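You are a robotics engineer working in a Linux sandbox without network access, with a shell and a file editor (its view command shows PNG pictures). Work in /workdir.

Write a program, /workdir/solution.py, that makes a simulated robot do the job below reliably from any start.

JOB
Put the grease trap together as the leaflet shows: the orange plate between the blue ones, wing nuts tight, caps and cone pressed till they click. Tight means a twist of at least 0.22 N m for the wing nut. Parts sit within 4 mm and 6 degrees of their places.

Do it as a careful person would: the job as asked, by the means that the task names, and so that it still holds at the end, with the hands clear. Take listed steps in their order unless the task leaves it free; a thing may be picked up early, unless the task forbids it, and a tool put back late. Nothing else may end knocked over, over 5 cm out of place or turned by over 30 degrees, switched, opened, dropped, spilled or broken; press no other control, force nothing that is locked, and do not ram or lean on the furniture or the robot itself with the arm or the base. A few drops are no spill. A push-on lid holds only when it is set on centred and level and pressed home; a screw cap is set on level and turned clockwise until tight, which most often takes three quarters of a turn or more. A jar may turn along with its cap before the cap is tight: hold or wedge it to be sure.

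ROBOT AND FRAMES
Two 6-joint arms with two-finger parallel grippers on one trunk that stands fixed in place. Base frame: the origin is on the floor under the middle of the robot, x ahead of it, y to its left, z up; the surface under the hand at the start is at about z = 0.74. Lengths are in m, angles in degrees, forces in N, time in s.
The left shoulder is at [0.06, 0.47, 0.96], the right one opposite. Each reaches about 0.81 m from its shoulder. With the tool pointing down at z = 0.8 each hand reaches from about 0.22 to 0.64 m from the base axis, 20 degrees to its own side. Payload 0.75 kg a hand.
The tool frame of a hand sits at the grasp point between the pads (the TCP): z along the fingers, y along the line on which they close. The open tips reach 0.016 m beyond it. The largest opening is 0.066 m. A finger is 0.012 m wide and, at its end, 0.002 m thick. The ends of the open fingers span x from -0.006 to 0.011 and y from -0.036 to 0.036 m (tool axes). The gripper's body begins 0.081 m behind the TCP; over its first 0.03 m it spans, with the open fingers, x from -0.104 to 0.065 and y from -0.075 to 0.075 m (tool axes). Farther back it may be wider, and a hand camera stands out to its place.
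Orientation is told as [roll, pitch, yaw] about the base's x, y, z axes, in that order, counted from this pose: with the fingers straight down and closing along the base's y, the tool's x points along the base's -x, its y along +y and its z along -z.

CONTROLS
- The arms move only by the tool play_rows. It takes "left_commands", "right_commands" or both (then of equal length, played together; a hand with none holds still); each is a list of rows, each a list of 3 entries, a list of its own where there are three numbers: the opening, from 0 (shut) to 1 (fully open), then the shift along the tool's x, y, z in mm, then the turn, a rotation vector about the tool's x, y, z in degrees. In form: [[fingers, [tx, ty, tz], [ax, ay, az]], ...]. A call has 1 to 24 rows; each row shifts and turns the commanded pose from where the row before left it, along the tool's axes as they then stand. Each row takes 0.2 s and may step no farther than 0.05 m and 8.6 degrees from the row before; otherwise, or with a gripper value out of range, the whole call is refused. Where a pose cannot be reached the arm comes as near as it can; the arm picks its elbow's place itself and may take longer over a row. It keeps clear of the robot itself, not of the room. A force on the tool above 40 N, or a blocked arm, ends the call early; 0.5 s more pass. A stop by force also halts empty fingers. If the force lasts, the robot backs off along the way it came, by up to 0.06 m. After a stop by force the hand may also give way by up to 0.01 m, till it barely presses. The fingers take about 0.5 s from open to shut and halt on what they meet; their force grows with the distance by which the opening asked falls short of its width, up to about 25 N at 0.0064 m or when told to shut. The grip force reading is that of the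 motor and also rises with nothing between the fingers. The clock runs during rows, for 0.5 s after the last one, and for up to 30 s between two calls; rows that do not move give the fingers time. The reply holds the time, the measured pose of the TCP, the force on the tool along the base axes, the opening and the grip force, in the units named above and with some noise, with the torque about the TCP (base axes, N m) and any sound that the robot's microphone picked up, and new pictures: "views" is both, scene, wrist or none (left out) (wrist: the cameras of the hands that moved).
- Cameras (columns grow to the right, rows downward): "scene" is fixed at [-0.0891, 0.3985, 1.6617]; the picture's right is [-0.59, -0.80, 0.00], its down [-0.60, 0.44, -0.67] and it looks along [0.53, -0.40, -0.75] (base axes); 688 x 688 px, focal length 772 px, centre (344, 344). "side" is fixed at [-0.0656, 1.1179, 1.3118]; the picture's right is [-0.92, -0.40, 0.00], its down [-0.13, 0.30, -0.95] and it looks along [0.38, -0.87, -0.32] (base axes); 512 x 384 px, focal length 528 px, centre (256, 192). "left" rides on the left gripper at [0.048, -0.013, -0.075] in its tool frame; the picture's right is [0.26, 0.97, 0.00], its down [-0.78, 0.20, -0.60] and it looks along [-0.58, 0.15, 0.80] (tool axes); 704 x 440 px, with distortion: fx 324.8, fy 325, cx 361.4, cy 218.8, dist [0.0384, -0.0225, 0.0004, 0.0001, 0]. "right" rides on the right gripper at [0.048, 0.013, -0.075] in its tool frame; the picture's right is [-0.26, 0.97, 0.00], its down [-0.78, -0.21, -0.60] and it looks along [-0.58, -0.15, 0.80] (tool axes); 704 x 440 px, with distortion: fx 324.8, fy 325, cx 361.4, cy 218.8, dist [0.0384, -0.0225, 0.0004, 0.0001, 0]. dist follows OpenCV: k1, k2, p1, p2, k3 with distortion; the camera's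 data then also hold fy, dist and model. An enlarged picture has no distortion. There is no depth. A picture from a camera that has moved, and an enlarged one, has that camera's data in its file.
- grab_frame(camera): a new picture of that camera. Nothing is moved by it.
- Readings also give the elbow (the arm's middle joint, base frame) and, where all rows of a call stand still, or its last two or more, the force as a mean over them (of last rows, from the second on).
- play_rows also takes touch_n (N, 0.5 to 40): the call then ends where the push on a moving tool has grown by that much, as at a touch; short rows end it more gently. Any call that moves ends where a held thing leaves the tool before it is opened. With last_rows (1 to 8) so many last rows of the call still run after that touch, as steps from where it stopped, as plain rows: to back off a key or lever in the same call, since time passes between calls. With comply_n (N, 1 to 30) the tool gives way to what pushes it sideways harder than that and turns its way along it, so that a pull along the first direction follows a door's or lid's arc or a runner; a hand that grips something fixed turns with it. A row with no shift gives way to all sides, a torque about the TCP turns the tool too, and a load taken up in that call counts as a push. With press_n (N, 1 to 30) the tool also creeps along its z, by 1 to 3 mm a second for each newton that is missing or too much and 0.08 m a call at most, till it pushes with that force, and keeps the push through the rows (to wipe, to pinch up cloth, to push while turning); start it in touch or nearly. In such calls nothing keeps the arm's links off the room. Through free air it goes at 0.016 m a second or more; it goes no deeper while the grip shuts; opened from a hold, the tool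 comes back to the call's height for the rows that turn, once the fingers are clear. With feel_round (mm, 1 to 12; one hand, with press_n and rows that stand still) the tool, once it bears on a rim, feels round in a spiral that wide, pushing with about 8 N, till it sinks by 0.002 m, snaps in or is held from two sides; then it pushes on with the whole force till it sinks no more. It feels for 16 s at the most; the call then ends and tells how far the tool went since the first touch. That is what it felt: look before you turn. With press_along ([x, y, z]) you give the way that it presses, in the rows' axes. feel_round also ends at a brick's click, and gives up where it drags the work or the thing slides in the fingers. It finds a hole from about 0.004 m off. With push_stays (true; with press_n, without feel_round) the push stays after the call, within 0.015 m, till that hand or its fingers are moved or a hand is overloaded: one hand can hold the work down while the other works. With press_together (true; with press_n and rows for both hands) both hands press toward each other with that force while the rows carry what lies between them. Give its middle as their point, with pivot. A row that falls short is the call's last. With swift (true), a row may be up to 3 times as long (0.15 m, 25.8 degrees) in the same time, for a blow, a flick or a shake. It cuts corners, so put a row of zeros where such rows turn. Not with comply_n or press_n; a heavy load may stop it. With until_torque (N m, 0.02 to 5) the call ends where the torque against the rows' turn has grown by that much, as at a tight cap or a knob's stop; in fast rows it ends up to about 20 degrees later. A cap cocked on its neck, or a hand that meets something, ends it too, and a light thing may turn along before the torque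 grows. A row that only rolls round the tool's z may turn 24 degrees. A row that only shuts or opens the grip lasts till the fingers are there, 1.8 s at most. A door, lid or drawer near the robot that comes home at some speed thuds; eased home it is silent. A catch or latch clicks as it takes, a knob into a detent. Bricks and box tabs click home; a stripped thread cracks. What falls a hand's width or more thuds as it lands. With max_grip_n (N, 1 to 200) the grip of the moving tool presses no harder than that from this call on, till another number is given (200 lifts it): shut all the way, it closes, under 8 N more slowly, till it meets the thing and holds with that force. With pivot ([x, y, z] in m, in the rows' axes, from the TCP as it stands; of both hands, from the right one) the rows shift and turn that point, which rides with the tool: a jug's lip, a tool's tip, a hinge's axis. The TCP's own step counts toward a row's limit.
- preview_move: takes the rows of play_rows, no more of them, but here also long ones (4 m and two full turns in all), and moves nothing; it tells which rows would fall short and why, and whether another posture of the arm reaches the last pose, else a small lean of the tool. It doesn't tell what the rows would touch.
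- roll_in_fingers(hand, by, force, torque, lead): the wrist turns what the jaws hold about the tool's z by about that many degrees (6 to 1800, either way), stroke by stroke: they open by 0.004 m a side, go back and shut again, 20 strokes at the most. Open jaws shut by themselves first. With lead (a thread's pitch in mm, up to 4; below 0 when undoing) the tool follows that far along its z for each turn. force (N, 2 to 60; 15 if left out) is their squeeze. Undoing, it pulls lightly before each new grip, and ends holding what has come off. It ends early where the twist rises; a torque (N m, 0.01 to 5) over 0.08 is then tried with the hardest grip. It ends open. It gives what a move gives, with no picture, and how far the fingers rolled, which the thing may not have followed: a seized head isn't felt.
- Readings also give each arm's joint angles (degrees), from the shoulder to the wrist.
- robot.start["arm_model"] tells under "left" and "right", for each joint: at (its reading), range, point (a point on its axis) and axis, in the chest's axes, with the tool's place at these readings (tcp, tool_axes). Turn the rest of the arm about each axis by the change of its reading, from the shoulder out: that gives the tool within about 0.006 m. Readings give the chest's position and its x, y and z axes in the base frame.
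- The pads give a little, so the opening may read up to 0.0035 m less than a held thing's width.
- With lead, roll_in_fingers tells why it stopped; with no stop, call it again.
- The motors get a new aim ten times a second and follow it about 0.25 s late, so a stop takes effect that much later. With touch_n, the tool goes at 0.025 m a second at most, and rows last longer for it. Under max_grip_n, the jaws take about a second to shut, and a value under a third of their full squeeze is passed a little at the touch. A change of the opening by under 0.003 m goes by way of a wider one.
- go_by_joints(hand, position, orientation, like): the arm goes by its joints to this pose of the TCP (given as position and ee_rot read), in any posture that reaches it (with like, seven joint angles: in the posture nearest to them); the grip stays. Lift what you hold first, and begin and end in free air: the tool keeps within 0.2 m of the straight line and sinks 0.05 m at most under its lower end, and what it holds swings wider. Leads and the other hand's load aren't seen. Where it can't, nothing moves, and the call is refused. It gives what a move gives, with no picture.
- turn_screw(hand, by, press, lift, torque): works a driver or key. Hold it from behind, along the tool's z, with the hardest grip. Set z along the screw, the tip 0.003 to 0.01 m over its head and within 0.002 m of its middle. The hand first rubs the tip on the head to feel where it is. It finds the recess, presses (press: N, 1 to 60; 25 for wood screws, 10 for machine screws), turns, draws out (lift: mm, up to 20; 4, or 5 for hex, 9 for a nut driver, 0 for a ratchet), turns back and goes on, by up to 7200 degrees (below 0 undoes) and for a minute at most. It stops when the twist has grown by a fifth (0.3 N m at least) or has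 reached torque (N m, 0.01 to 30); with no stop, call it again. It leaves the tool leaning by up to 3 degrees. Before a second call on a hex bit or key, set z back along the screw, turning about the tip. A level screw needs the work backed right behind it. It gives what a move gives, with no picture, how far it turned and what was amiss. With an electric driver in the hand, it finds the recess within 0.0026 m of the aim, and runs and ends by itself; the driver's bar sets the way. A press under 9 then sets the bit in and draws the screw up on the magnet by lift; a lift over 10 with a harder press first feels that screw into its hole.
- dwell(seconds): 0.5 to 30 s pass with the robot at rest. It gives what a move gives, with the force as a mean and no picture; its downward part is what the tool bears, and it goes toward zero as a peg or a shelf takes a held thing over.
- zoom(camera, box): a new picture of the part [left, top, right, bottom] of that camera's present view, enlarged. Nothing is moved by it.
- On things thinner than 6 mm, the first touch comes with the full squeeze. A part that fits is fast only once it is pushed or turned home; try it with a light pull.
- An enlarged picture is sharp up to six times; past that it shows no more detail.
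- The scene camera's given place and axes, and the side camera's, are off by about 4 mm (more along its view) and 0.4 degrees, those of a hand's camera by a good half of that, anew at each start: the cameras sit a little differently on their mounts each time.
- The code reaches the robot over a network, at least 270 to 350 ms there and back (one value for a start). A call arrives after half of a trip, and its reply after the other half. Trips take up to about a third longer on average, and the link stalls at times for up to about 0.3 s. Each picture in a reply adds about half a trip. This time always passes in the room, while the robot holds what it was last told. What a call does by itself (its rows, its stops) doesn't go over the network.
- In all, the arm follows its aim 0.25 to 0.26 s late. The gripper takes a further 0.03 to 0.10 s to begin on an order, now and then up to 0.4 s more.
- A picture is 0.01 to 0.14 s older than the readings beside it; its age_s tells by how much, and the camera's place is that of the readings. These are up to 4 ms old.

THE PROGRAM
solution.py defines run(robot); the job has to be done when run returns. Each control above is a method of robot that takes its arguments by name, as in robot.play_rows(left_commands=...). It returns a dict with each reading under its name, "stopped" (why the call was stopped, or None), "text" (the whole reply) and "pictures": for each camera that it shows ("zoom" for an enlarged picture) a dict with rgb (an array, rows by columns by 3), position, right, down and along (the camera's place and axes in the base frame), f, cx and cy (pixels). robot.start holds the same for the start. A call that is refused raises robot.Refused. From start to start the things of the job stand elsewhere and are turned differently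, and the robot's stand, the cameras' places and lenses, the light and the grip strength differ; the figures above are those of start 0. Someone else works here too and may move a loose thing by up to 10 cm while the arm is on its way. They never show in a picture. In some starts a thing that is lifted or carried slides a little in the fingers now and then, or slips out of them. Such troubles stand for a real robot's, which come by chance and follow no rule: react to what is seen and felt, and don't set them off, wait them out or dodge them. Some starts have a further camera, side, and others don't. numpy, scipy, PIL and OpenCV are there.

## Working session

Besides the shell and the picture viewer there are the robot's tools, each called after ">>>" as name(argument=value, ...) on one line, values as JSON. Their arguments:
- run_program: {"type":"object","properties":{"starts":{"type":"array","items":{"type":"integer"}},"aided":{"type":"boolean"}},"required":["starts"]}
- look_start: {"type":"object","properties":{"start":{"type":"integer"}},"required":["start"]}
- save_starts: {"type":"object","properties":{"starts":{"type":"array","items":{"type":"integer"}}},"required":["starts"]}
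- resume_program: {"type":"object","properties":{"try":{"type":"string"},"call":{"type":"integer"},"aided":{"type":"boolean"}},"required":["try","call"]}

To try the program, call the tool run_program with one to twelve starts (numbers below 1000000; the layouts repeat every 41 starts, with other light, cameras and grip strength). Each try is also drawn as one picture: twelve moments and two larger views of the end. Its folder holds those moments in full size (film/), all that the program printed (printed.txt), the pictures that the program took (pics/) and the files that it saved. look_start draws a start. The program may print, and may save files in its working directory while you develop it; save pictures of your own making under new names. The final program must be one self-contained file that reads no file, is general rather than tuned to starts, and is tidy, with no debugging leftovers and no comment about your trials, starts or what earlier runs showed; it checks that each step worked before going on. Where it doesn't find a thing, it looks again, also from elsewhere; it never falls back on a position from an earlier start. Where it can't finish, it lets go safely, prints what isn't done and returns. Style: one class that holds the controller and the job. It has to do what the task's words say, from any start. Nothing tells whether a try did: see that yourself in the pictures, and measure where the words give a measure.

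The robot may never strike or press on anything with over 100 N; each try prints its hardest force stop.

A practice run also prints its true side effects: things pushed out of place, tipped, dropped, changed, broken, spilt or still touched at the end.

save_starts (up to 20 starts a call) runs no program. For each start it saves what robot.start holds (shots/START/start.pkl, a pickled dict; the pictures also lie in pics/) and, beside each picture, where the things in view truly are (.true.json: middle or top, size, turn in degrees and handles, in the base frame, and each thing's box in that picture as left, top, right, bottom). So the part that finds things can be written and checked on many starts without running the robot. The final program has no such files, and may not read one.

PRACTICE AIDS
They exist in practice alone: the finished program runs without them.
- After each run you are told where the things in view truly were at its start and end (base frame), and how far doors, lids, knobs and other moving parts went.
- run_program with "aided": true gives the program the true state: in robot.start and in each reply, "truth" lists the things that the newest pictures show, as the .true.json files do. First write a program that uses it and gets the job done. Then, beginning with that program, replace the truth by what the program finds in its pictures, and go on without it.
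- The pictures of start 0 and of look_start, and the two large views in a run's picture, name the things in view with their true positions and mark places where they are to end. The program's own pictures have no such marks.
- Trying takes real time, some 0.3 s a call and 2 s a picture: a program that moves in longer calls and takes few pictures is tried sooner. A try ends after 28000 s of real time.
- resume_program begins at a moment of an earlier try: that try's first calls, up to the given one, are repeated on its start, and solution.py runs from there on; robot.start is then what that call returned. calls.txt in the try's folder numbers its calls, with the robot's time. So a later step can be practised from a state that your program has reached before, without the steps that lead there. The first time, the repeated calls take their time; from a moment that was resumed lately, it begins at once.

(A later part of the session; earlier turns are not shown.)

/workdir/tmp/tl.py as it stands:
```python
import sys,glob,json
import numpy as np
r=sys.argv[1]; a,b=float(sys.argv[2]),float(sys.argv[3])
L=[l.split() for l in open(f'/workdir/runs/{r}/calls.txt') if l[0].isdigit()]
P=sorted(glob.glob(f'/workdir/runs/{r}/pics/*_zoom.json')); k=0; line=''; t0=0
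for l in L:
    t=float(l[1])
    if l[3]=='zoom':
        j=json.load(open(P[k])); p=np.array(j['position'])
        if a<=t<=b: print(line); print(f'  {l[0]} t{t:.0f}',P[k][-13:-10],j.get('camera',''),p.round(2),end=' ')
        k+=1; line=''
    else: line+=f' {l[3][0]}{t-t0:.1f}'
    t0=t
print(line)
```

```bash
cd /workdir; sed -n '/^def plan_transfer/,/^def out_of_view/p' src/f_plan.py; cat src/b_arm.py; python tmp/tl.py 046_start96 1400 1700 | cut -c1-200
```

```text
def plan_transfer(layout, name, hand, goals, seated=False, enough=0.5):
    """One grip in which the hand can both take the part and set it down at one of the goals, or None.

    The search ends at a plan that costs less than `enough`.
    """
    part, rest, best, limit = kind_of(name), without(layout, name), None, MOST_COST
    for family in part.families if seated else part.families + part.spare:
        if best and best.cost < enough:
            break
        if seated and -family.grips[0][2, 2] < math.cos(math.radians(SEATS[name].tilt)):
            continue
        if family.shallow and lean_of(layout[name]) < 30:
            continue
        wide = wide_for(family.span)
        take = best_grip(rest, hand, [layout[name]], family.grips, wide, part.rise, limit - family.cost)
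        drop = SHALLOW_DROP if seated and family.shallow else 0.0
        put = take and best_grip(rest, hand, [lifted(goal, drop) for goal in goals], family.grips,
                                 family.span + 2 * GAP_TO_LEAVE, part.entry - drop if seated else part.rise,
                                 limit - family.cost - take.cost)
        if put and clearance({name: layout[name]}, hand, take.tool, wide) > 0:
            limit = family.cost + take.cost + put.cost
            best = Record(name=name, hand=hand, grip=take.grip, family=family, cost=limit, failures=0, drop=drop,
                          origin=layout[name], goal=lifted(put.tool @ inv(take.grip), -drop), place=None)
    return best


def hands_for(name, tank):
    """Both hands, first the one that is meant to fit the part."""
    hand = hand_at(SEATS[name].end, tank)
    return hand, OTHER[hand]


def plan_fitting(layout, name, enough=0.5):
    """The way to fit a part from where it lies; the other hand comes in where the first one has to strain."""
    best = None
    for hand in hands_for(name, layout["tank"]):
        if best is None or best.cost > max(enough, SURE_COST / 2):
            plan = plan_transfer(layout, name, hand, seats_of(name, layout), True, enough)
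            best = plan if plan and (best is None or plan.cost < best.cost - 1) else best
    if best:
        best.place = inv(layout[SEATS[name].host]) @ best.goal
    return best


def can_fit(layout, name):
    """Whether the part can be fitted from where it lies, once its turn has come."""
    plan = plan_fitting(built_up_to(name, layout), name, SURE_COST)
    return plan is not None and plan.cost < SURE_COST


def can_take(layout, name, hand):
    return plan_transfer(layout, name, hand, [lifted(layout[name], 0.001)], enough=MOST_COST) is not None


def stretch(hand, A, B):
    """Poses from A to B by the joints, with the tool's lean going evenly from the one to the other."""
    qa, qb, poses = joints_for(hand, A), joints_for(hand, B), []
    count = int(max(distance(A, B) / 0.02, np.abs(qb - qa).max() / 4, abs(qb[0] - qa[0]) / 2.5)) + 1
    for share in np.arange(1, count + 1) / count:
        arm = chain(hand, qa + share * (qb - qa))
        up = arm.tool[:3, :3] @ (A[2, :3] + share * (B[2, :3] - A[2, :3]))
        poses.append(twist(np.r_[0, 0, 0, np.cross(up / np.linalg.norm(up), [0, 0, 1])], arm.points[4]) @ arm.tool)
    q = np.array([qa] + [joints_for(hand, pose) for pose in poses])
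    if np.abs(np.diff(q, axis=0)).max() > 9 or min(map(travel_left, q[1:-1]), default=0) < -2:
        return [chain(hand, qa + (qb - qa) * (k + 1) / count).tool for k in range(count)]
    return poses


def ascent(hand, pose, gap_at):
    """Poses that rise from this one as far as the arm can, edging away from what comes near."""
    poses = [pose]
    while poses[-1][2, 3] < 1.14:
        steps = [drawn_in(hand, shifted(poses[-1], [*aside, 0.015]), REACH)
                 for aside in product((0, -0.006, 0.006), repeat=2)]
        step = steps[0] if gap_at(steps[0]) > min(gap_at(poses[-1]) + 0.002, 0.018) else max(steps, key=gap_at)
        if travel_left(joints_for(hand, step)) < -3:
            break
        poses.append(step)
    return poses


def inset(area, spots):
    """How far spots lie inside an area."""
    return np.minimum(spots[..., :2] - area[0], area[1] - spots[..., :2]).min(-1)


def plan_route(layout, hand, start, goal, opening, load, lowest, bench):
    """Legs of poses that lead from start to goal, as low as leaves room and with a load over the bench, or None."""
    def gap_at(pose):
        return clearance(layout, hand, pose, opening, load)

    def roomy(pose, room):
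        if load and room:
            if inset(bench, pose[:3, 3]) < min(4 * room, *(inset(bench, end[:3, 3]) - 0.01 for end, _ in ends)):
                return False
        return gap_at(pose) >= min(room, *(gap - 0.003 + 0.15 * distance(pose, end) for end, gap in ends))

    ends = [(pose, gap_at(pose)) for pose in (start, goal)]
    ascents = [ascent(hand, pose, gap_at) for pose in (start, goal)]
    for room, reaches in ((0.018, (1, 0.54, 0.49, 0.44) if load else (1, 0.5)), (0.008, (1, 0.42)), (0, (1,))):
        for height, reach in product(np.arange(max(min(start[2, 3], goal[2, 3]), lowest), 1.16, 0.03), reaches):
            up, down = ([poses[0]] + [pose for pose in poses[1:] if pose[2, 3] < height + 0.005] for poses in ascents)
            stops = [up[-1], drawn_in(hand, up[-1], reach), drawn_in(hand, down[-1], reach), down[-1]]
            across = [[A, *stretch(hand, A, B)] for A, B in zip(stops, stops[1:]) if not np.allclose(A, B)]
            legs = [up, *across, down[::-1]]
            poses = [pose for leg in legs for pose in leg[1:]]
            if all(travel_left(joints_for(hand, pose)) > -5 for pose in stops[1:3]) and \
                    all(roomy(pose, room) for pose in poses[::3] + poses[1::3] + poses[2::3]):
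                return [leg for leg in legs if len(leg) > 1]
    return None


def out_of_view(hand, view):
# ---------------------------------------------------------------- the arms

HANDS = ("left", "right")
SIDE = {"left": 1, "right": -1}
OTHER = {"left": "right", "right": "left"}
SHOULDER = {"left": np.array([0.06, 0.47, 0.96]), "right": np.array([0.06, -0.47, 0.96])}
UPPER_ARM, FOREARM, HAND_LENGTH, REACH, WIDEST = np.array([0.06, 0, 0.3]), 0.3, 0.1997, 0.597, 0.066
LIMITS = np.array([(-170, 170), (-100, 68), (4, 172), (-170, 170), (12, 123), (-171, 171)])
STIFFNESS = np.array([43, 265, 227, 10.4, 37, 10.4])
SLUGGISH, MOST_BIAS = np.array([0, 0, 0, 2.5, 0, 0]), np.array([0.45, 3, 3, 1.2, 1.8, 0.8])
DOWN = np.diag([-1.0, 1, -1])
FLANGE = ry(90)
OFFSET_ERROR, FLEX_ERROR, BASE_ERROR = [1, 1, 1, 2.2, 2.2, 2.2], [0.08, 0.15, 0.6, 0.4], [0.009, 0.006, 0.005]
ARM_ERROR = np.diag(np.r_[np.radians(OFFSET_ERROR), np.radians(FLEX_ERROR), BASE_ERROR])
LOCAL_ERROR = spread(0.0009, 0.28)


def chain(hand, q):
    """The tool's pose at these joint angles (degrees), and a point on and the direction of each axis."""
    waist = rz(q[0])
    upper = waist @ ry(q[1])
    fore = upper @ ry(q[2] - 90)
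    wrung = fore @ rx(q[3])
    bent = wrung @ ry(q[4])
    shoulder = SHOULDER[hand]
    elbow = shoulder + upper @ UPPER_ARM
    wrist = elbow + fore[:, 0] * FOREARM
    return Record(tool=frame(wrist + bent[:, 0] * HAND_LENGTH, bent @ rx(q[5]) @ FLANGE), links=(upper, fore, wrung),
                  points=np.array([shoulder, shoulder, elbow, elbow, wrist, wrist]),
                  axes=np.array([waist[:, 2], upper[:, 1], fore[:, 1], fore[:, 0], bent[:, 1], bent[:, 0]]))


def wrist_of(hand, tool):
    return tool[:3, 3] - tool[:3, 2] * HAND_LENGTH - SHOULDER[hand]


def joints_for(hand, tool):
    """Joint angles with the elbow up; the arm is stretched toward a pose that lies too far."""
    wrist, upper = wrist_of(hand, tool), np.linalg.norm(UPPER_ARM)
    bend = math.acos(np.clip((wrist @ wrist - upper ** 2 - FOREARM ** 2) / (2 * upper * FOREARM), -1, 1))
    crook = math.atan2(UPPER_ARM[0], UPPER_ARM[2])
    lift = (math.atan2(math.hypot(wrist[0], wrist[1]), wrist[2]) - crook
            - math.atan2(FOREARM * math.sin(bend), upper + FOREARM * math.cos(bend)))
    waist, lift, bend = np.degrees([math.atan2(wrist[1], wrist[0]), lift, bend + crook])
    M = (rz(waist) @ ry(lift + bend - 90)).T @ tool[:3, :3] @ FLANGE.T
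    return np.r_[waist, lift, bend, np.degrees([math.atan2(M[1, 0], -M[2, 0]), math.acos(np.clip(M[0, 0], -1, 1)),
                                                math.atan2(M[0, 1], M[0, 2])])]


def travel_left(q):
    """How far (degrees) the joint that is nearest to its limit may still go."""
    return np.min(np.minimum(q - LIMITS[:, 0], LIMITS[:, 1] - q))


def jacobian(arm):
    return np.c_[np.cross(arm.axes, arm.tool[:3, 3] - arm.points), arm.axes].T


def weight_torques(arm):
    """Rough torques (N m) that the arm's own weight puts on its joints."""
    masses = ((8, (arm.points[1] + arm.points[2]) / 2, 2), (7, (arm.points[2] + arm.points[4]) / 2, 3),
              (9, apply(arm.tool, [-0.015, 0, -0.1]), 6))
    return sum(np.sum(arm.axes * np.cross(at - arm.points, [0, 0, -weight]), 1) * (np.arange(6) < carried)
               for weight, at, carried in masses)


def attitude(azimuth, tilt=0.0):
    """Tool axes with the fingers closing level, across `azimuth`, and their tips swung out along it."""
    return rz(azimuth) @ ry(-tilt) @ DOWN


def drawn_in(hand, tool, reach=0.603):
    """The pose, drawn level toward the shoulder if it lies too far."""
    wrist = wrist_of(hand, tool)
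    far, most = math.hypot(wrist[0], wrist[1]), math.sqrt(max(reach ** 2 - wrist[2] ** 2, 0.01))
    return shifted(tool, wrist * [1, 1, 0] * min(most / far - 1, 0))


def corners(x, y, z):
    return np.array([(a, b, c) for a in x for b in y for c in z]) / 1000


BLADE = np.vstack([corners((-27.5, 24.4), (7, 33), [-59]), corners((-1.3, 8.7), (0, 0.8), [16.5])])


def finger_pieces(opening):
    """Both fingers as convex pieces in the tool's frame: the blades first, then their roots."""
    knuckle = np.vstack([corners([17.6 + 10 * math.cos(a)], (7, 27), [-48.8 + 10 * math.sin(a)])
                         for a in np.radians(np.arange(-30, 151, 30))])
    return [(piece + [0, opening / 2, 0]) * [1, k, 1]
            for piece in (BLADE, knuckle, corners((-28, 21.5), (7, 27), (-74, -48))) for k in (1, -1)]


def body_pieces(hand):
    """The gripper's rail, its two camera housings and its motor, in the tool's frame."""
    return [corners((-33, 33), (-75, 75), (-112, -78)), corners((-108, -30), (-26, 26), (-145, -85)),
            corners((28, 68), np.array([-35, 9]) * SIDE[hand], (-108, -66)),
            corners((-32, 32), (-34, 34), (-220, -110))]


def link_pieces(arm):
    """The upper arm and forearm as boxes in the base frame."""
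    upper, fore, wrung = arm.links
    return [apply(frame(arm.points[1], upper), corners((-30, 30), (-55, 55), (-90, 330))),
            apply(frame(arm.points[2], upper), corners((-90, 30), (-55, 55), (-32, 32))),
            apply(frame(arm.points[2], fore), corners((-25, 200), (-52, 52), (-30, 30))),
            apply(frame(arm.points[4], wrung), corners((-120, 20), (-36, 36), (-28, 28)))]
 p2.6 p3.6 g1.1 p1.7 p1.7 p1.7 p1.7 p1.8 p1.7 p1.7 p1.7 p2.3 p1.9
  674 t1423 735  [ 0.35 -0.09  1.01]  p5.4
  676 t1429 737  [ 0.53 -0.19  0.88]  p1.9 p1.9 p1.3 p1.3 p1.7 p2.2
  683 t1440 744  [ 0.53 -0.19  0.85]  p6.6 p5.9 p3.5
  687 t1456 749  [0.33 0.05 0.98]  p2.0
  689 t1458 751  [-0.34  0.82  1.52] 
  690 t1459 752  [0.34 0.05 0.98]  p1.8 p1.3 p1.2 p1.3 p1.4 p1.3 p1.3 p1.2 p1.3 p1.3 p1.3 p1.3 p1.3 p1.4 p1.3 p1.3 p2.7 p1.9 p7.5 p2.1 g1.1 p1.4 p1.0 p2.1 p1.8 p7.3 p2.2
  718 t1512 780  [ 0.3  -0.12  1.07]  p4.7
  720 t1517 782  [ 0.3  -0.4   1.07]  p4.1
  722 t1522 784  [ 0.46 -0.27  1.07]  p4.3
  724 t1526 786  [ 0.31 -0.47  1.07]  p6.0
  726 t1533 789  [ 0.31 -0.52  1.07]  p5.5
  728 t1538 791  [ 0.33 -0.17  0.9 ]  p2.0 p1.7 p1.2 p1.3 p1.3 p2.3
  735 t1549 798  [ 0.33 -0.16  0.88]  p7.0 p5.7 p5.7 p2.3
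  740 t1570 803  [ 0.37 -0.07  0.99]  p2.0
  742 t1572 805  [-0.34  0.82  1.52] 
  743 t1573 806  [ 0.36 -0.06  0.98]  p1.6 p1.3 p1.3 p1.3 p1.3 p1.3 p1.2 p1.4 p1.2 p1.6 p1.3 p1.6 p2.5 p1.8 p5.9 p3.5
```

```bash
cd /workdir; cmp solution.py tmp/solution_v2.py && echo same; wc -l solution.py; ls; ls tries 2>/dev/null | tail -15
```

```text
same
2463 solution.py
dev
pics
runs
shots
solution.py
src
start0
tmp
```

```bash
cd /workdir; cat src/f_plan.py
```

```text
# ---------------------------------------------------------------- grips and seats (mm)

PAD = np.array([0.0035, 0, 0.01])
TIPS = BLADE[4:]
GRIP_ERROR = spread([0.001, 0.0004, 0.001], [0.7, 2.0, 0.7])
SLIDE, MISFIT = spread([0.003, 0.0005, 0.003], [1, 6, 1]), spread([0.003, 0.003, 0.005], 3)
JOLT, NUDGE = spread([0.002, 0.002, 0], [0, 0, 1]), spread([0.005, 0.005, 0], [0, 0, 4])
SEAT_ERROR = spread([0.0006, 0.0015, 0.0004], [0.3, 0.8, 0.5])
SET_ERROR = spread([0.003, 0.003, 0.00015], [0.1, 0.1, 3])
STROKE_ERROR, HUB_SLIP = spread([0, 0, 0.0006], [0, 0, 2]), spread([0.001, 0.001, 0.002], [0, 0, 20])
GAP_TO_TAKE, GAP_TO_LEAVE, SHALLOW_DROP = 0.007, 0.004, 0.045
TILTS = (0, 10, 20, 28, 35, 42, 49, -10, -20, -28, -35)
ROUND, ALONG_X, ALONG_Y = range(0, 360, 15), (0, 180), (90, 270)
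IN_END, OUT_END = -1, 1


def grip_at(tips, azimuth, tilt, back=0):
    """The tool's pose for pads that close on a part's upright axis, or `back` of it, with the tips that low."""
    height = tips + 6.5 * math.cos(math.radians(tilt)) + 5.5 * abs(math.sin(math.radians(tilt)))
    return frame(rz(azimuth) @ [-back, 0, height] / 1000, attitude(azimuth, tilt)) @ frame(-PAD)


def grips(width, tips, azimuths, back=0, cost=0.0, alike=True, deep=0, span=0):
    """Families of grips, one for each tilt; the part's symmetry makes the members of a family alike.

    The fingers go on by `deep` along their own length, past something as wide as `span`.
    """
    return [Record(width=width / 1000, span=max(span, width) / 1000, cost=cost, shallow=False,
                   grips=[grip_at(tips, a, t, back * np.sign(t)) @ frame([0, 0, deep / 1000]) for a in group])
            for t in TILTS for group in ([azimuths] if alike else [[a] for a in azimuths])]


def pinches(width, height, azimuths, tilts, depth=8, span=0):
    """Families of grips for a part that lies, at this height of its axis and with the tips so deep beyond that."""
    def pinch(azimuth, tilt):
        back = 6.5 * abs(math.sin(math.radians(tilt))) + 5.5 * abs(math.cos(math.radians(tilt))) - depth
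        return frame(rz(azimuth) @ [-back * np.sign(tilt), 0, height] / 1000, attitude(azimuth, tilt)) @ frame(-PAD)

    return [Record(width=width / 1000, span=max(span, width) / 1000, cost=1.0, shallow=depth < 0,
                   grips=[pinch(a, sense * t) for a in azimuths]) for t in tilts for sense in (1, -1)]


def squared_up(place, grip):
    """A part's place in the hand once the pads have centred and turned it."""
    place = twist(np.r_[0, 0, 0, np.cross(place[:3, :3] @ grip[:3, 1], [0, 1, 0])], PAD) @ place
    return shifted(place, [0, -apply(place @ grip, PAD)[1], 0])


def kind(families, spare, rise, entry, gate, home=3, turns=(0,), press=(), clicks=False):
    """A part's grips, those for moving it only, the ways it may be stood and the forces (N) that feel it in.

    It is free `rise` over the bench and `entry` over its seat; `gate` over its seat it begins to engage,
    and under `home` it is in, but for the click if it has one.
    """
    return Record(families=families, spare=spare, turns=turns, press=press, clicks=clicks,
                  rise=rise / 1000, entry=entry / 1000, gate=gate / 1000, home=home / 1000)


def cap_kind(width, entry, gate):
    return kind(grips(width, 3.5, ROUND), pinches(width, 6, ROUND, (90, 132, 138)), 35, entry, gate, 4.5,
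                press=(9, 15), clicks=True)


PLATE = kind(grips(12, 88, ALONG_Y) + grips(12, 88, ALONG_Y, 11, 0.4) + grips(12, 94.5, ALONG_Y, 11, 1.0)
             + pinches(42, 96, ALONG_X, (54, 48, 42), -4),
             pinches(42, 96, ALONG_X, (90, 70), -4), 60, 122, 109.3, turns=())
ROLLED = [np.add(ALONG_Y, turn) for turn in sorted(range(-18, 19, 6), key=abs)]
WING_PINCHES = [family for azimuths in ROLLED for family in pinches(41.6, 17, azimuths, (39, 52, 90), 6, 46)
                + pinches(41.6, 13, azimuths, (128, 140), 6, 46)]
KINDS = {"baffle": PLATE, "weir": PLATE, "cap": cap_kind(40.8, 50, 12), "vent": cap_kind(35.6, 28, 11.5),
         "basket": kind(grips(12.4, 45, ALONG_X) + grips(12.4, 53, ALONG_X, cost=0.7), [],
                        30, 87, 74.8, turns=range(0, 180, 30)),
         "pipe": kind(grips(35, 63, ROUND, deep=12, span=39.2) + grips(31, 74, ROUND, cost=3.0, span=36),
                      pinches(31, 50, ROUND, (45, 90)) + pinches(31, 16, ROUND, (135,)),
                      30, 122, 21.3, press=(9, 15)),
         "lid": kind(grips(16, 10, ALONG_X, alike=False), [], 30, 32, 18.8, turns=range(0, 360, 30)),
         "nut": kind(grips(19, 2.5, ALONG_X), grips(41.6, 9, ALONG_Y, cost=1.5) + WING_PINCHES,
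                     35, 28, 14, 11.3, range(0, 180, 15), (5,)),
         "cone": kind(grips(51, 31, ROUND, span=52), pinches(52, 46, ROUND, (80,)) + pinches(31.8, 11, ROUND, (128,)),
                      30, 30, 16, 4.5, press=(9, 15), clicks=True)}
NUT_GRIP = grip_at(4.5, 0, 0) @ frame([0.002, 0, 0])
NUT_OPENING, NUT_HOVER, NUT_PITCH, SNUG, TIGHT = 0.044, 0.04, 0.00125, 0.165, 0.5
PUSHES = (6, 10, 14, 18, 22, 26)


def seat(host, x, z, end, turns=(0,), tilt=55):
    """A part's place on its host, the end of the tank whose hand fits it, and how far that hand may lean."""
    return Record(host=host, end=end, tilt=tilt, places=[frame([x / 1000, 0, z / 1000], rz(turn)) for turn in turns])


SEATS = {"basket": seat("tank", INLET, LEDGE, IN_END),
         "baffle in": seat("tank", SLOTS["baffle in"], FLOOR, IN_END),
         "baffle out": seat("tank", SLOTS["baffle out"], FLOOR, IN_END),
         "weir": seat("tank", SLOTS["weir"], FLOOR, IN_END),
         "pipe": seat("tank", SOCKET, FLOOR, OUT_END),
         "cap": seat("pipe", 0, 73, OUT_END),
         "lid": seat("tank", 0, RIM, OUT_END),
         "nut in": seat("tank", -STUD, RIM + LID, IN_END, range(0, 180, 15), tilt=5),
         "nut out": seat("tank", STUD, RIM + LID, OUT_END, range(0, 180, 15), tilt=5),
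         "cone": seat("lid", INLET, LID, OUT_END),
         "vent": seat("lid", SOCKET, LID, OUT_END)}


def kind_of(name):
    return KINDS[sort_of(name)]


def hand_at(end, tank):
    return "left" if tank[1, 0] * end > 0 else "right"


def seats_of(name, layout):
    return [layout[SEATS[name].host] @ place for place in SEATS[name].places]


def built_up_to(name, layout):
    """The layout with all that precedes this part exactly in its seat; what is there already keeps its heading."""
    layout = dict(layout)
    for earlier in list(SEATS)[:list(SEATS).index(name)]:
        place = seats_of(earlier, layout)[0]
        offset = inv(place) @ layout.get(earlier, place)
        layout[earlier] = place @ frame(axes=rz(heading(offset))) if distance(offset, UPRIGHT) < 0.01 else place
    return layout


def without(layout, *names):
    return {name: pose for name, pose in layout.items() if name not in names}


# ---------------------------------------------------------------- room for the arms

FAR, STAND_FRONT, STAND_TOP, OVER_ALL = 0.03, 0.175, 0.85, 0.99
SURE_COST, MOST_COST = 8.0, 11.0


@lru_cache(None)
def hand_cloud(hand, millimetres):
    """Points on a hand with this opening, and the margin that each is to keep."""
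    pieces = finger_pieces(millimetres / 1000) + body_pieces(hand)
    points = np.vstack([surface(piece, ConvexHull(piece).simplices, 0.005 if k < 2 else 0.012)
                        for k, piece in enumerate(pieces)])
    return points, np.clip(0.0027 - 0.04 * points[:, 2], 0.002, 0.008)


def gap_to(layout, points, margins, gap=FAR):
    """By how much points clear the things, beyond their margins."""
    margins = np.broadcast_to(margins, len(points))
    low, high = points.min(0) - FAR, points.max(0) + FAR
    for name, pose in layout.items():
        shape = shape_of(name)
        if np.linalg.norm(pose[:3, 3] - np.clip(pose[:3, 3], low, high)) > math.hypot(shape.radius, shape.high[2]):
            continue
        local = apply(inv(pose), points)
        near = np.flatnonzero(np.abs(local - np.clip(local, shape.low, shape.high)).max(1) - margins < gap)
        if len(near):
            gap = min(gap, np.min(shape.tree.query(local[near], distance_upper_bound=FAR)[0] - margins[near]))
    return gap


def clearance(layout, hand, tool, opening, load=()):
    """The gap that a hand, its forearm and the points that it carries leave to the bench, stand and things."""
    points, margins = hand_cloud(hand, round(opening * 1000))
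    points, margins = apply(tool, np.vstack([points, *load])), np.r_[margins, [0.002] * sum(map(len, load))]
    gap = min(FAR, np.min(points[:, 2] - BENCH - margins) + 0.008,
              np.min(np.maximum(points[:, 0] - STAND_FRONT, points[:, 2] - STAND_TOP) - margins))
    if np.min(points[:, 2] - BENCH - margins) < -0.0005:
        return -FAR
    arm = chain(hand, joints_for(hand, tool))
    forearm = np.linspace(arm.points[2], arm.points[4], 16) - [0, 0, 0.04]
    return gap_to(layout, forearm, 0.0, gap_to(layout, points, margins, gap))


def strain(hand, tool):
    """How awkward a pose is for the arm; infinite where it can't take it."""
    reach = np.linalg.norm(wrist_of(hand, tool))
    if reach > REACH or tool[2, 2] > -0.55:
        return math.inf
    q = joints_for(hand, tool)
    slack = travel_left(q)
    if slack < 0:
        return math.inf
    return ((max(reach - 0.55, 0) / 0.04) ** 2 + (max(15 - slack, 0) / 15) ** 2 + (q[3] / 70) ** 2
            + 0.3 * (q[5] / 100) ** 2 + (max(35 - q[4], 0) / 20) ** 2 + 3 * (1 + tool[2, 2]))


def crowding(gap):
    return 1.5 * max(1 - gap / 0.008, 0) ** 2 if gap > 0 else math.inf


def wide_for(width):
    return min(width + 2 * GAP_TO_TAKE, WIDEST)


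def best_grip(layout, hand, poses, grips, opening, rise, limit):
    """The best way to have a part at one of these poses in one of these grips, if it costs under the limit."""
    best, options = None, []
    for pose in poses:
        for grip in grips:
            tool = pose @ grip
            cost = strain(hand, lifted(tool, rise))
            if cost < limit:
                options.append(Record(cost=max(cost, strain(hand, tool)), tool=tool, grip=grip))
    for option in sorted(options, key=lambda o: o.cost):
        if option.cost >= limit:
            break
        cost = option.cost + crowding(clearance(layout, hand, option.tool, opening))
        if cost < limit and all(clearance(layout, hand, drawn_in(hand, lifted(option.tool, up)), opening) > 0
                                for up in (0.036, 0.018, 0.055, 0.075, 0.009, 0.027)):
            best, limit, option.cost = option, cost, cost
    return best


def plan_transfer(layout, name, hand, goals, seated=False, enough=0.5):
    """One grip in which the hand can both take the part and set it down at one of the goals, or None.

    The search ends at a plan that costs less than `enough`.
    """
    part, rest, best, limit = kind_of(name), without(layout, name), None, MOST_COST
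    for family in part.families if seated else part.families + part.spare:
        if best and best.cost < enough:
            break
        if seated and -family.grips[0][2, 2] < math.cos(math.radians(SEATS[name].tilt)):
            continue
        if family.shallow and lean_of(layout[name]) < 30:
            continue
        wide = wide_for(family.span)
        take = best_grip(rest, hand, [layout[name]], family.grips, wide, part.rise, limit - family.cost)
        drop = SHALLOW_DROP if seated and family.shallow else 0.0
        put = take and best_grip(rest, hand, [lifted(goal, drop) for goal in goals], family.grips,
                                 family.span + 2 * GAP_TO_LEAVE, part.entry - drop if seated else part.rise,
                                 limit - family.cost - take.cost)
        if put and clearance({name: layout[name]}, hand, take.tool, wide) > 0:
            limit = family.cost + take.cost + put.cost
            best = Record(name=name, hand=hand, grip=take.grip, family=family, cost=limit, failures=0, drop=drop,
                          origin=layout[name], goal=lifted(put.tool @ inv(take.grip), -drop), place=None)
    return best


def hands_for(name, tank):
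    """Both hands, first the one that is meant to fit the part."""
    hand = hand_at(SEATS[name].end, tank)
    return hand, OTHER[hand]


def plan_fitting(layout, name, enough=0.5):
    """The way to fit a part from where it lies; the other hand comes in where the first one has to strain."""
    best = None
    for hand in hands_for(name, layout["tank"]):
        if best is None or best.cost > max(enough, SURE_COST / 2):
            plan = plan_transfer(layout, name, hand, seats_of(name, layout), True, enough)
            best = plan if plan and (best is None or plan.cost < best.cost - 1) else best
    if best:
        best.place = inv(layout[SEATS[name].host]) @ best.goal
    return best


def can_fit(layout, name):
    """Whether the part can be fitted from where it lies, once its turn has come."""
    plan = plan_fitting(built_up_to(name, layout), name, SURE_COST)
    return plan is not None and plan.cost < SURE_COST


def can_take(layout, name, hand):
    return plan_transfer(layout, name, hand, [lifted(layout[name], 0.001)], enough=MOST_COST) is not None


def stretch(hand, A, B):
    """Poses from A to B by the joints, with the tool's lean going evenly from the one to the other."""
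    qa, qb, poses = joints_for(hand, A), joints_for(hand, B), []
    count = int(max(distance(A, B) / 0.02, np.abs(qb - qa).max() / 4, abs(qb[0] - qa[0]) / 2.5)) + 1
    for share in np.arange(1, count + 1) / count:
        arm = chain(hand, qa + share * (qb - qa))
        up = arm.tool[:3, :3] @ (A[2, :3] + share * (B[2, :3] - A[2, :3]))
        poses.append(twist(np.r_[0, 0, 0, np.cross(up / np.linalg.norm(up), [0, 0, 1])], arm.points[4]) @ arm.tool)
    q = np.array([qa] + [joints_for(hand, pose) for pose in poses])
    if np.abs(np.diff(q, axis=0)).max() > 9 or min(map(travel_left, q[1:-1]), default=0) < -2:
        return [chain(hand, qa + (qb - qa) * (k + 1) / count).tool for k in range(count)]
    return poses


def ascent(hand, pose, gap_at):
    """Poses that rise from this one as far as the arm can, edging away from what comes near."""
    poses = [pose]
    while poses[-1][2, 3] < 1.14:
        steps = [drawn_in(hand, shifted(poses[-1], [*aside, 0.015]), REACH)
                 for aside in product((0, -0.006, 0.006), repeat=2)]
        step = steps[0] if gap_at(steps[0]) > min(gap_at(poses[-1]) + 0.002, 0.018) else max(steps, key=gap_at)
        if travel_left(joints_for(hand, step)) < -3:
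            break
        poses.append(step)
    return poses


def inset(area, spots):
    """How far spots lie inside an area."""
    return np.minimum(spots[..., :2] - area[0], area[1] - spots[..., :2]).min(-1)


def plan_route(layout, hand, start, goal, opening, load, lowest, bench):
    """Legs of poses that lead from start to goal, as low as leaves room and with a load over the bench, or None."""
    def gap_at(pose):
        return clearance(layout, hand, pose, opening, load)

    def roomy(pose, room):
        if load and room:
            if inset(bench, pose[:3, 3]) < min(4 * room, *(inset(bench, end[:3, 3]) - 0.01 for end, _ in ends)):
                return False
        return gap_at(pose) >= min(room, *(gap - 0.003 + 0.15 * distance(pose, end) for end, gap in ends))

    ends = [(pose, gap_at(pose)) for pose in (start, goal)]
    ascents = [ascent(hand, pose, gap_at) for pose in (start, goal)]
    for room, reaches in ((0.018, (1, 0.54, 0.49, 0.44) if load else (1, 0.5)), (0.008, (1, 0.42)), (0, (1,))):
        for height, reach in product(np.arange(max(min(start[2, 3], goal[2, 3]), lowest), 1.16, 0.03), reaches):
            up, down = ([poses[0]] + [pose for pose in poses[1:] if pose[2, 3] < height + 0.005] for poses in ascents)
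            stops = [up[-1], drawn_in(hand, up[-1], reach), drawn_in(hand, down[-1], reach), down[-1]]
            across = [[A, *stretch(hand, A, B)] for A, B in zip(stops, stops[1:]) if not np.allclose(A, B)]
            legs = [up, *across, down[::-1]]
            poses = [pose for leg in legs for pose in leg[1:]]
            if all(travel_left(joints_for(hand, pose)) > -5 for pose in stops[1:3]) and \
                    all(roomy(pose, room) for pose in poses[::3] + poses[1::3] + poses[2::3]):
                return [leg for leg in legs if len(leg) > 1]
    return None


def out_of_view(hand, view):
    """A pose high at the arm's own side in which it hides least of the bench."""
    bench = np.mgrid[0.3:0.75:0.02, -0.7:0.6:0.02, 0.77:0.8].reshape(3, -1).T
    column, row = np.rint(project(view, bench)).astype(int).T
    shown = (column >= 0) & (row >= 0) & (column < view.size[0]) & (row < view.size[1])
    weight = np.exp(-0.5 * (bench[shown, 1] / 0.35) ** 2)

    def hidden(tool):
        trial = Record(**vars(view) | {"blind": np.zeros_like(view.blind)})
        blot(trial, [apply(tool, piece) for piece in finger_pieces(WIDEST) + body_pieces(hand)]
             + link_pieces(chain(hand, joints_for(hand, tool))), 3)
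        return trial.blind[row[shown], column[shown]] @ weight + 3 * abs(joints_for(hand, tool)[0]) / 90

    poses = [frame(SHOULDER[hand] + rz(turn) @ [reach, 0, up], attitude(turn))
             for turn in SIDE[hand] * np.arange(20, 131, 15) for reach in (0.2, 0.27, 0.34) for up in (0.0, 0.06)]
    return min((pose for pose in poses if abs(pose[1, 3]) < 0.75 and strain(hand, pose) < 3), key=hidden)


# ---------------------------------------------------------------- bringing the work within reach

STATION, WALL = np.array([0.385, 0.02]), 0.0026
RACKED, NUTS = ("baffle in", "baffle out", "weir"), ("nut in", "nut out")


def plan_hold(layout, hand, way):
    """A pinch on the tank's near wall that the hand can keep all along the way, on its own half."""
    end, near = SIDE[hand] * np.sign(way[0][1, 0]), -np.sign(way[0][0, 1])
    holds = [shifted(grip_at(103, azimuth, tilt), [end * x, near * 0.0736, 0])
             for x in (0.08, 0.088, 0.096) for azimuth in ALONG_X for tilt in (*TILTS, 54)]
    options = [(max(strain(hand, lifted(pose @ grip, 0.025)) for pose in way[::len(way) - 1]), grip) for grip in holds
               if np.min(apply(grip, hand_cloud(hand, 17)[0])[:, 0] * end) > 0.012]
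    best, limit = None, 8.0
    for cost, grip in sorted(options, key=lambda o: o[0]):
        if cost < limit:
            cost += crowding(min(clearance(layout | {"tank": pose}, hand, pose @ grip, wide_for(WALL)) for pose in way))
        if cost < limit:
            best, limit = grip, cost
    return best


def tank_way(start, station, lag):
    """Evenly spaced poses from start to station; the greater the lag, the later the tank goes sideways."""
    shares = np.linspace(0, 1, 60)
    poses = [shifted(blend(start, station, s), [0, (s ** lag - s) * (station[1, 3] - start[1, 3]), 0]) for s in shares]
    run = np.cumsum([0] + [distance(A, B) + 1e-6 for A, B in zip(poses, poses[1:])])
    return [poses[k] for k in np.searchsorted(run, np.linspace(0, run[-1], 9))]


def plan_haul(layout, bench):
    """A way for the tank to where both arms can do their share, the pinches for it and the room that it takes."""
    start, tank = layout["tank"], SHAPES["tank"].cloud
    fixed = {name: pose for name, pose in layout.items() if name in ("rack", "lid", *RACKED)}
    for room, edge in ((0.014, 0.08), (0.008, 0.065), (0.0, 0.05)):
        spots = area_grid(np.array([[max(bench[0, 0] + edge, 0.29), -0.085], [0.47, 0.12]]), 0.015)
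        for at in sorted(spots, key=lambda at: np.linalg.norm((at[:2] - STATION) * [1, 1.5])):
            station = frame(at, rz(90 * np.sign(start[1, 0])))
            if gap_to(fixed, apply(station, tank), room) < 0:
                continue
            if not all(can_fit(fixed | {"tank": station}, name) for name in RACKED if name in fixed):
                continue
            for way in (tank_way(start, station, lag) for lag in (1, 2, 4, 10, 0.4)):
                swept = np.vstack([apply(pose, tank) for pose in way[2:]])
                holds = gap_to(fixed, swept, room) >= 0 and {hand: plan_hold(fixed, hand, way[::2]) for hand in HANDS}
                if holds and all(hold is not None for hold in holds.values()):
                    hands = [apply(pose @ holds[hand], hand_cloud(hand, 17)[0][::3]) for hand in HANDS for pose in way]
                    shade = apply(station, tank * [1, 1, 0] + [0, 0, 0.015])
                    return Record(way=way, holds=holds, swept=np.vstack([swept, shade, *hands]))
    return None


def free_spots(layout, name, bench, keep_off, wish, rest=UPRIGHT):
    """Lists of poses on the bench that leave a part room, spot by spot, the most wished for first."""
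    cloud, turns = apply(rest, shape_of(name).cloud), kind_of(name).turns if rest is UPRIGHT else range(0, 360, 30)
    if not turns:
        return
    points = np.vstack([apply(pose, shape_of(other).cloud) for other, pose in without(layout, name).items()] + keep_off)
    taken = cKDTree(points[points[:, 2] < BENCH + 0.125, :2])
    spots = area_grid(bench, 0.02)[:, :2]
    spots = spots[taken.query(spots)[0] > 0.04]
    outline = np.vstack([cloud[ConvexHull(cloud[:, :2]).vertices[::2]], cloud[::len(cloud) // 25 + 1]])
    room = np.zeros((len(spots), len(turns)))
    for k, turn in enumerate(turns):
        covered = spots[:, None] + (outline @ rz(turn).T)[:, :2]
        inside = ((covered > bench[0] + 0.02) & (covered < bench[1] - 0.02)).all((1, 2))
        room[inside, k] = np.minimum(taken.query(covered[inside], distance_upper_bound=0.09)[0].min(1), 0.09)
    cost = wish(spots) + 2 * (1 - room.max(1) / 0.09) ** 2 + 2 * np.maximum(1 - inset(bench, spots) / 0.12, 0) ** 2
    chosen = []
    for k in np.argsort(cost):
        if room[k].max() > 0.025 and all(np.linalg.norm(spots[k] - at) > 0.035 for at in chosen):
            chosen.append(spots[k])
            yield [frame([*spots[k], BENCH], rz(turn)) @ rest for turn, own in zip(turns, room[k])
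                   if own > max(0.025, room[k].max() - 0.02)]


def handy_for(hand, *poses):
    """A wish for spots within easy reach of a hand and near to these poses."""
    def wish(spots):
        reach = np.linalg.norm(spots - SHOULDER[hand][:2], axis=1)
        way = sum(np.linalg.norm(spots - pose[:2, 3], axis=1) for pose in poses)
        return (np.maximum(np.abs(reach - 0.42) - 0.09, 0) / 0.06) ** 2 + 2 * way

    return wish


def between_hands(spots):
    return 15 * np.max([np.linalg.norm(spots - SHOULDER[hand][:2], axis=1) for hand in HANDS], 0)


def plan_staging(layout, name, bench, later, keep_off, anywhere=False):
    """The next move that brings a part to a spot from which it can be fitted in the `later` layout.

    Failing that, it goes to where the other hand can take it over; one that lies is laid so that it can be
    righted. One that may go `anywhere` is at least got out of the way.
    """
    hands = hands_for(name, later["tank"])
    movers = [hand for hand in hands if can_take(layout, name, hand)]
    both = layout | {"tank later": later["tank"]}
    handy = {hand: handy_for(hand, layout[name], later["tank"]) for hand in hands}

    def moves(mover, wish, things=both, keep_off=keep_off):
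        spots = islice(free_spots(things, name, bench, keep_off, wish), 12)
        return filter(None, (plan_transfer(layout, name, mover, goals) for goals in spots))

    def serves(plan):
        after = later | {name: plan.goal}
        near = [n for n in SEATS
                if n in after and distance(after[n], plan.goal) < 0.2 and after[n][2, 3] < BENCH + 0.01]
        return all(can_fit(after, n) or (n != name and not can_fit(later, n)) for n in near)

    def can_right(hand, goal):
        stands = [frame([*goal[:2, 3], BENCH], rz(turn)) for turn in kind_of(name).turns]
        if not stands:
            return can_fit(later | {name: goal}, name)
        return plan_transfer(layout | {name: goal}, name, hand, stands, enough=MOST_COST) is not None

    def options():
        for hand, mover in product(hands, movers):
            yield from filter(serves, moves(mover, handy[hand]))
        if movers == [hands[1]]:
            yield from (plan for plan in moves(hands[1], between_hands, layout, [])
                        if can_take(layout | {name: plan.goal}, name, hands[0]))
        for hand, wish in (*handy.items(), (hands[0], between_hands)) if lean_of(layout[name]) > 30 else ():
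            spots = islice(free_spots(both, name, bench, keep_off, wish, tumbled(name)[0]), 8)
            for goals, mover in product(spots, movers):
                plans = filter(None, (plan_transfer(layout, name, mover, [goal], enough=3) for goal in goals))
                yield from (plan for plan in sorted(plans, key=lambda plan: plan.cost) if can_right(hand, plan.goal))
        for hand, mover in product(hands, movers) if anywhere else ():
            yield from (plan for plan in moves(mover, handy[hand])
                        if can_take(later | {name: plan.goal}, name, mover))

    return next(options(), None)
```

```bash
cd /workdir; ls runs | tail -15; ls runs/046_start104 runs/046_start104/film; cat tmp/tl.py; cat runs/046_start104/printed.txt | tail -30; grep -n -i "stop" runs/046_start104/calls.txt | tail -20
```

```text
045_start91
045_start92
045_start93
046_start100
046_start101
046_start102
046_start103
046_start104
046_start105
046_start94
046_start95
046_start96
046_start97
046_start98
046_start99
runs/046_start104:
calls.txt
film
film.png
pics
printed.txt
solution.py

runs/046_start104/film:
00_0s.png
01_40s.png
02_102s.png
03_152s.png
04_223s.png
05_352s.png
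06_485s.png
07_748s.png
08_883s.png
09_1036s.png
10_1286s.png
11_1445s.png
import sys,glob,json
import numpy as np
r=sys.argv[1]; a,b=float(sys.argv[2]),float(sys.argv[3])
L=[l.split() for l in open(f'/workdir/runs/{r}/calls.txt') if l[0].isdigit()]
P=sorted(glob.glob(f'/workdir/runs/{r}/pics/*_zoom.json')); k=0; line=''; t0=0
for l in L:
    t=float(l[1])
    if l[3]=='zoom':
        j=json.load(open(P[k])); p=np.array(j['position'])
        if a<=t<=b: print(line); print(f'  {l[0]} t{t:.0f}',P[k][-13:-10],j.get('camera',''),p.round(2),end=' ')
        k+=1; line=''
    else: line+=f' {l[3][0]}{t-t0:.1f}'
    t0=t
print(line)
Setback: the move was stopped in row 4 (right hand): the force on the tool passed its limit at 49 N (the readings are from after the stop); the commanded pose is now the measured one
Setback: the move was stopped in row 12 (right hand): the force on the tool passed its limit at 64 N (the readings are from after the stop); the commanded pose is now the measured one
The grease trap is put together.
```

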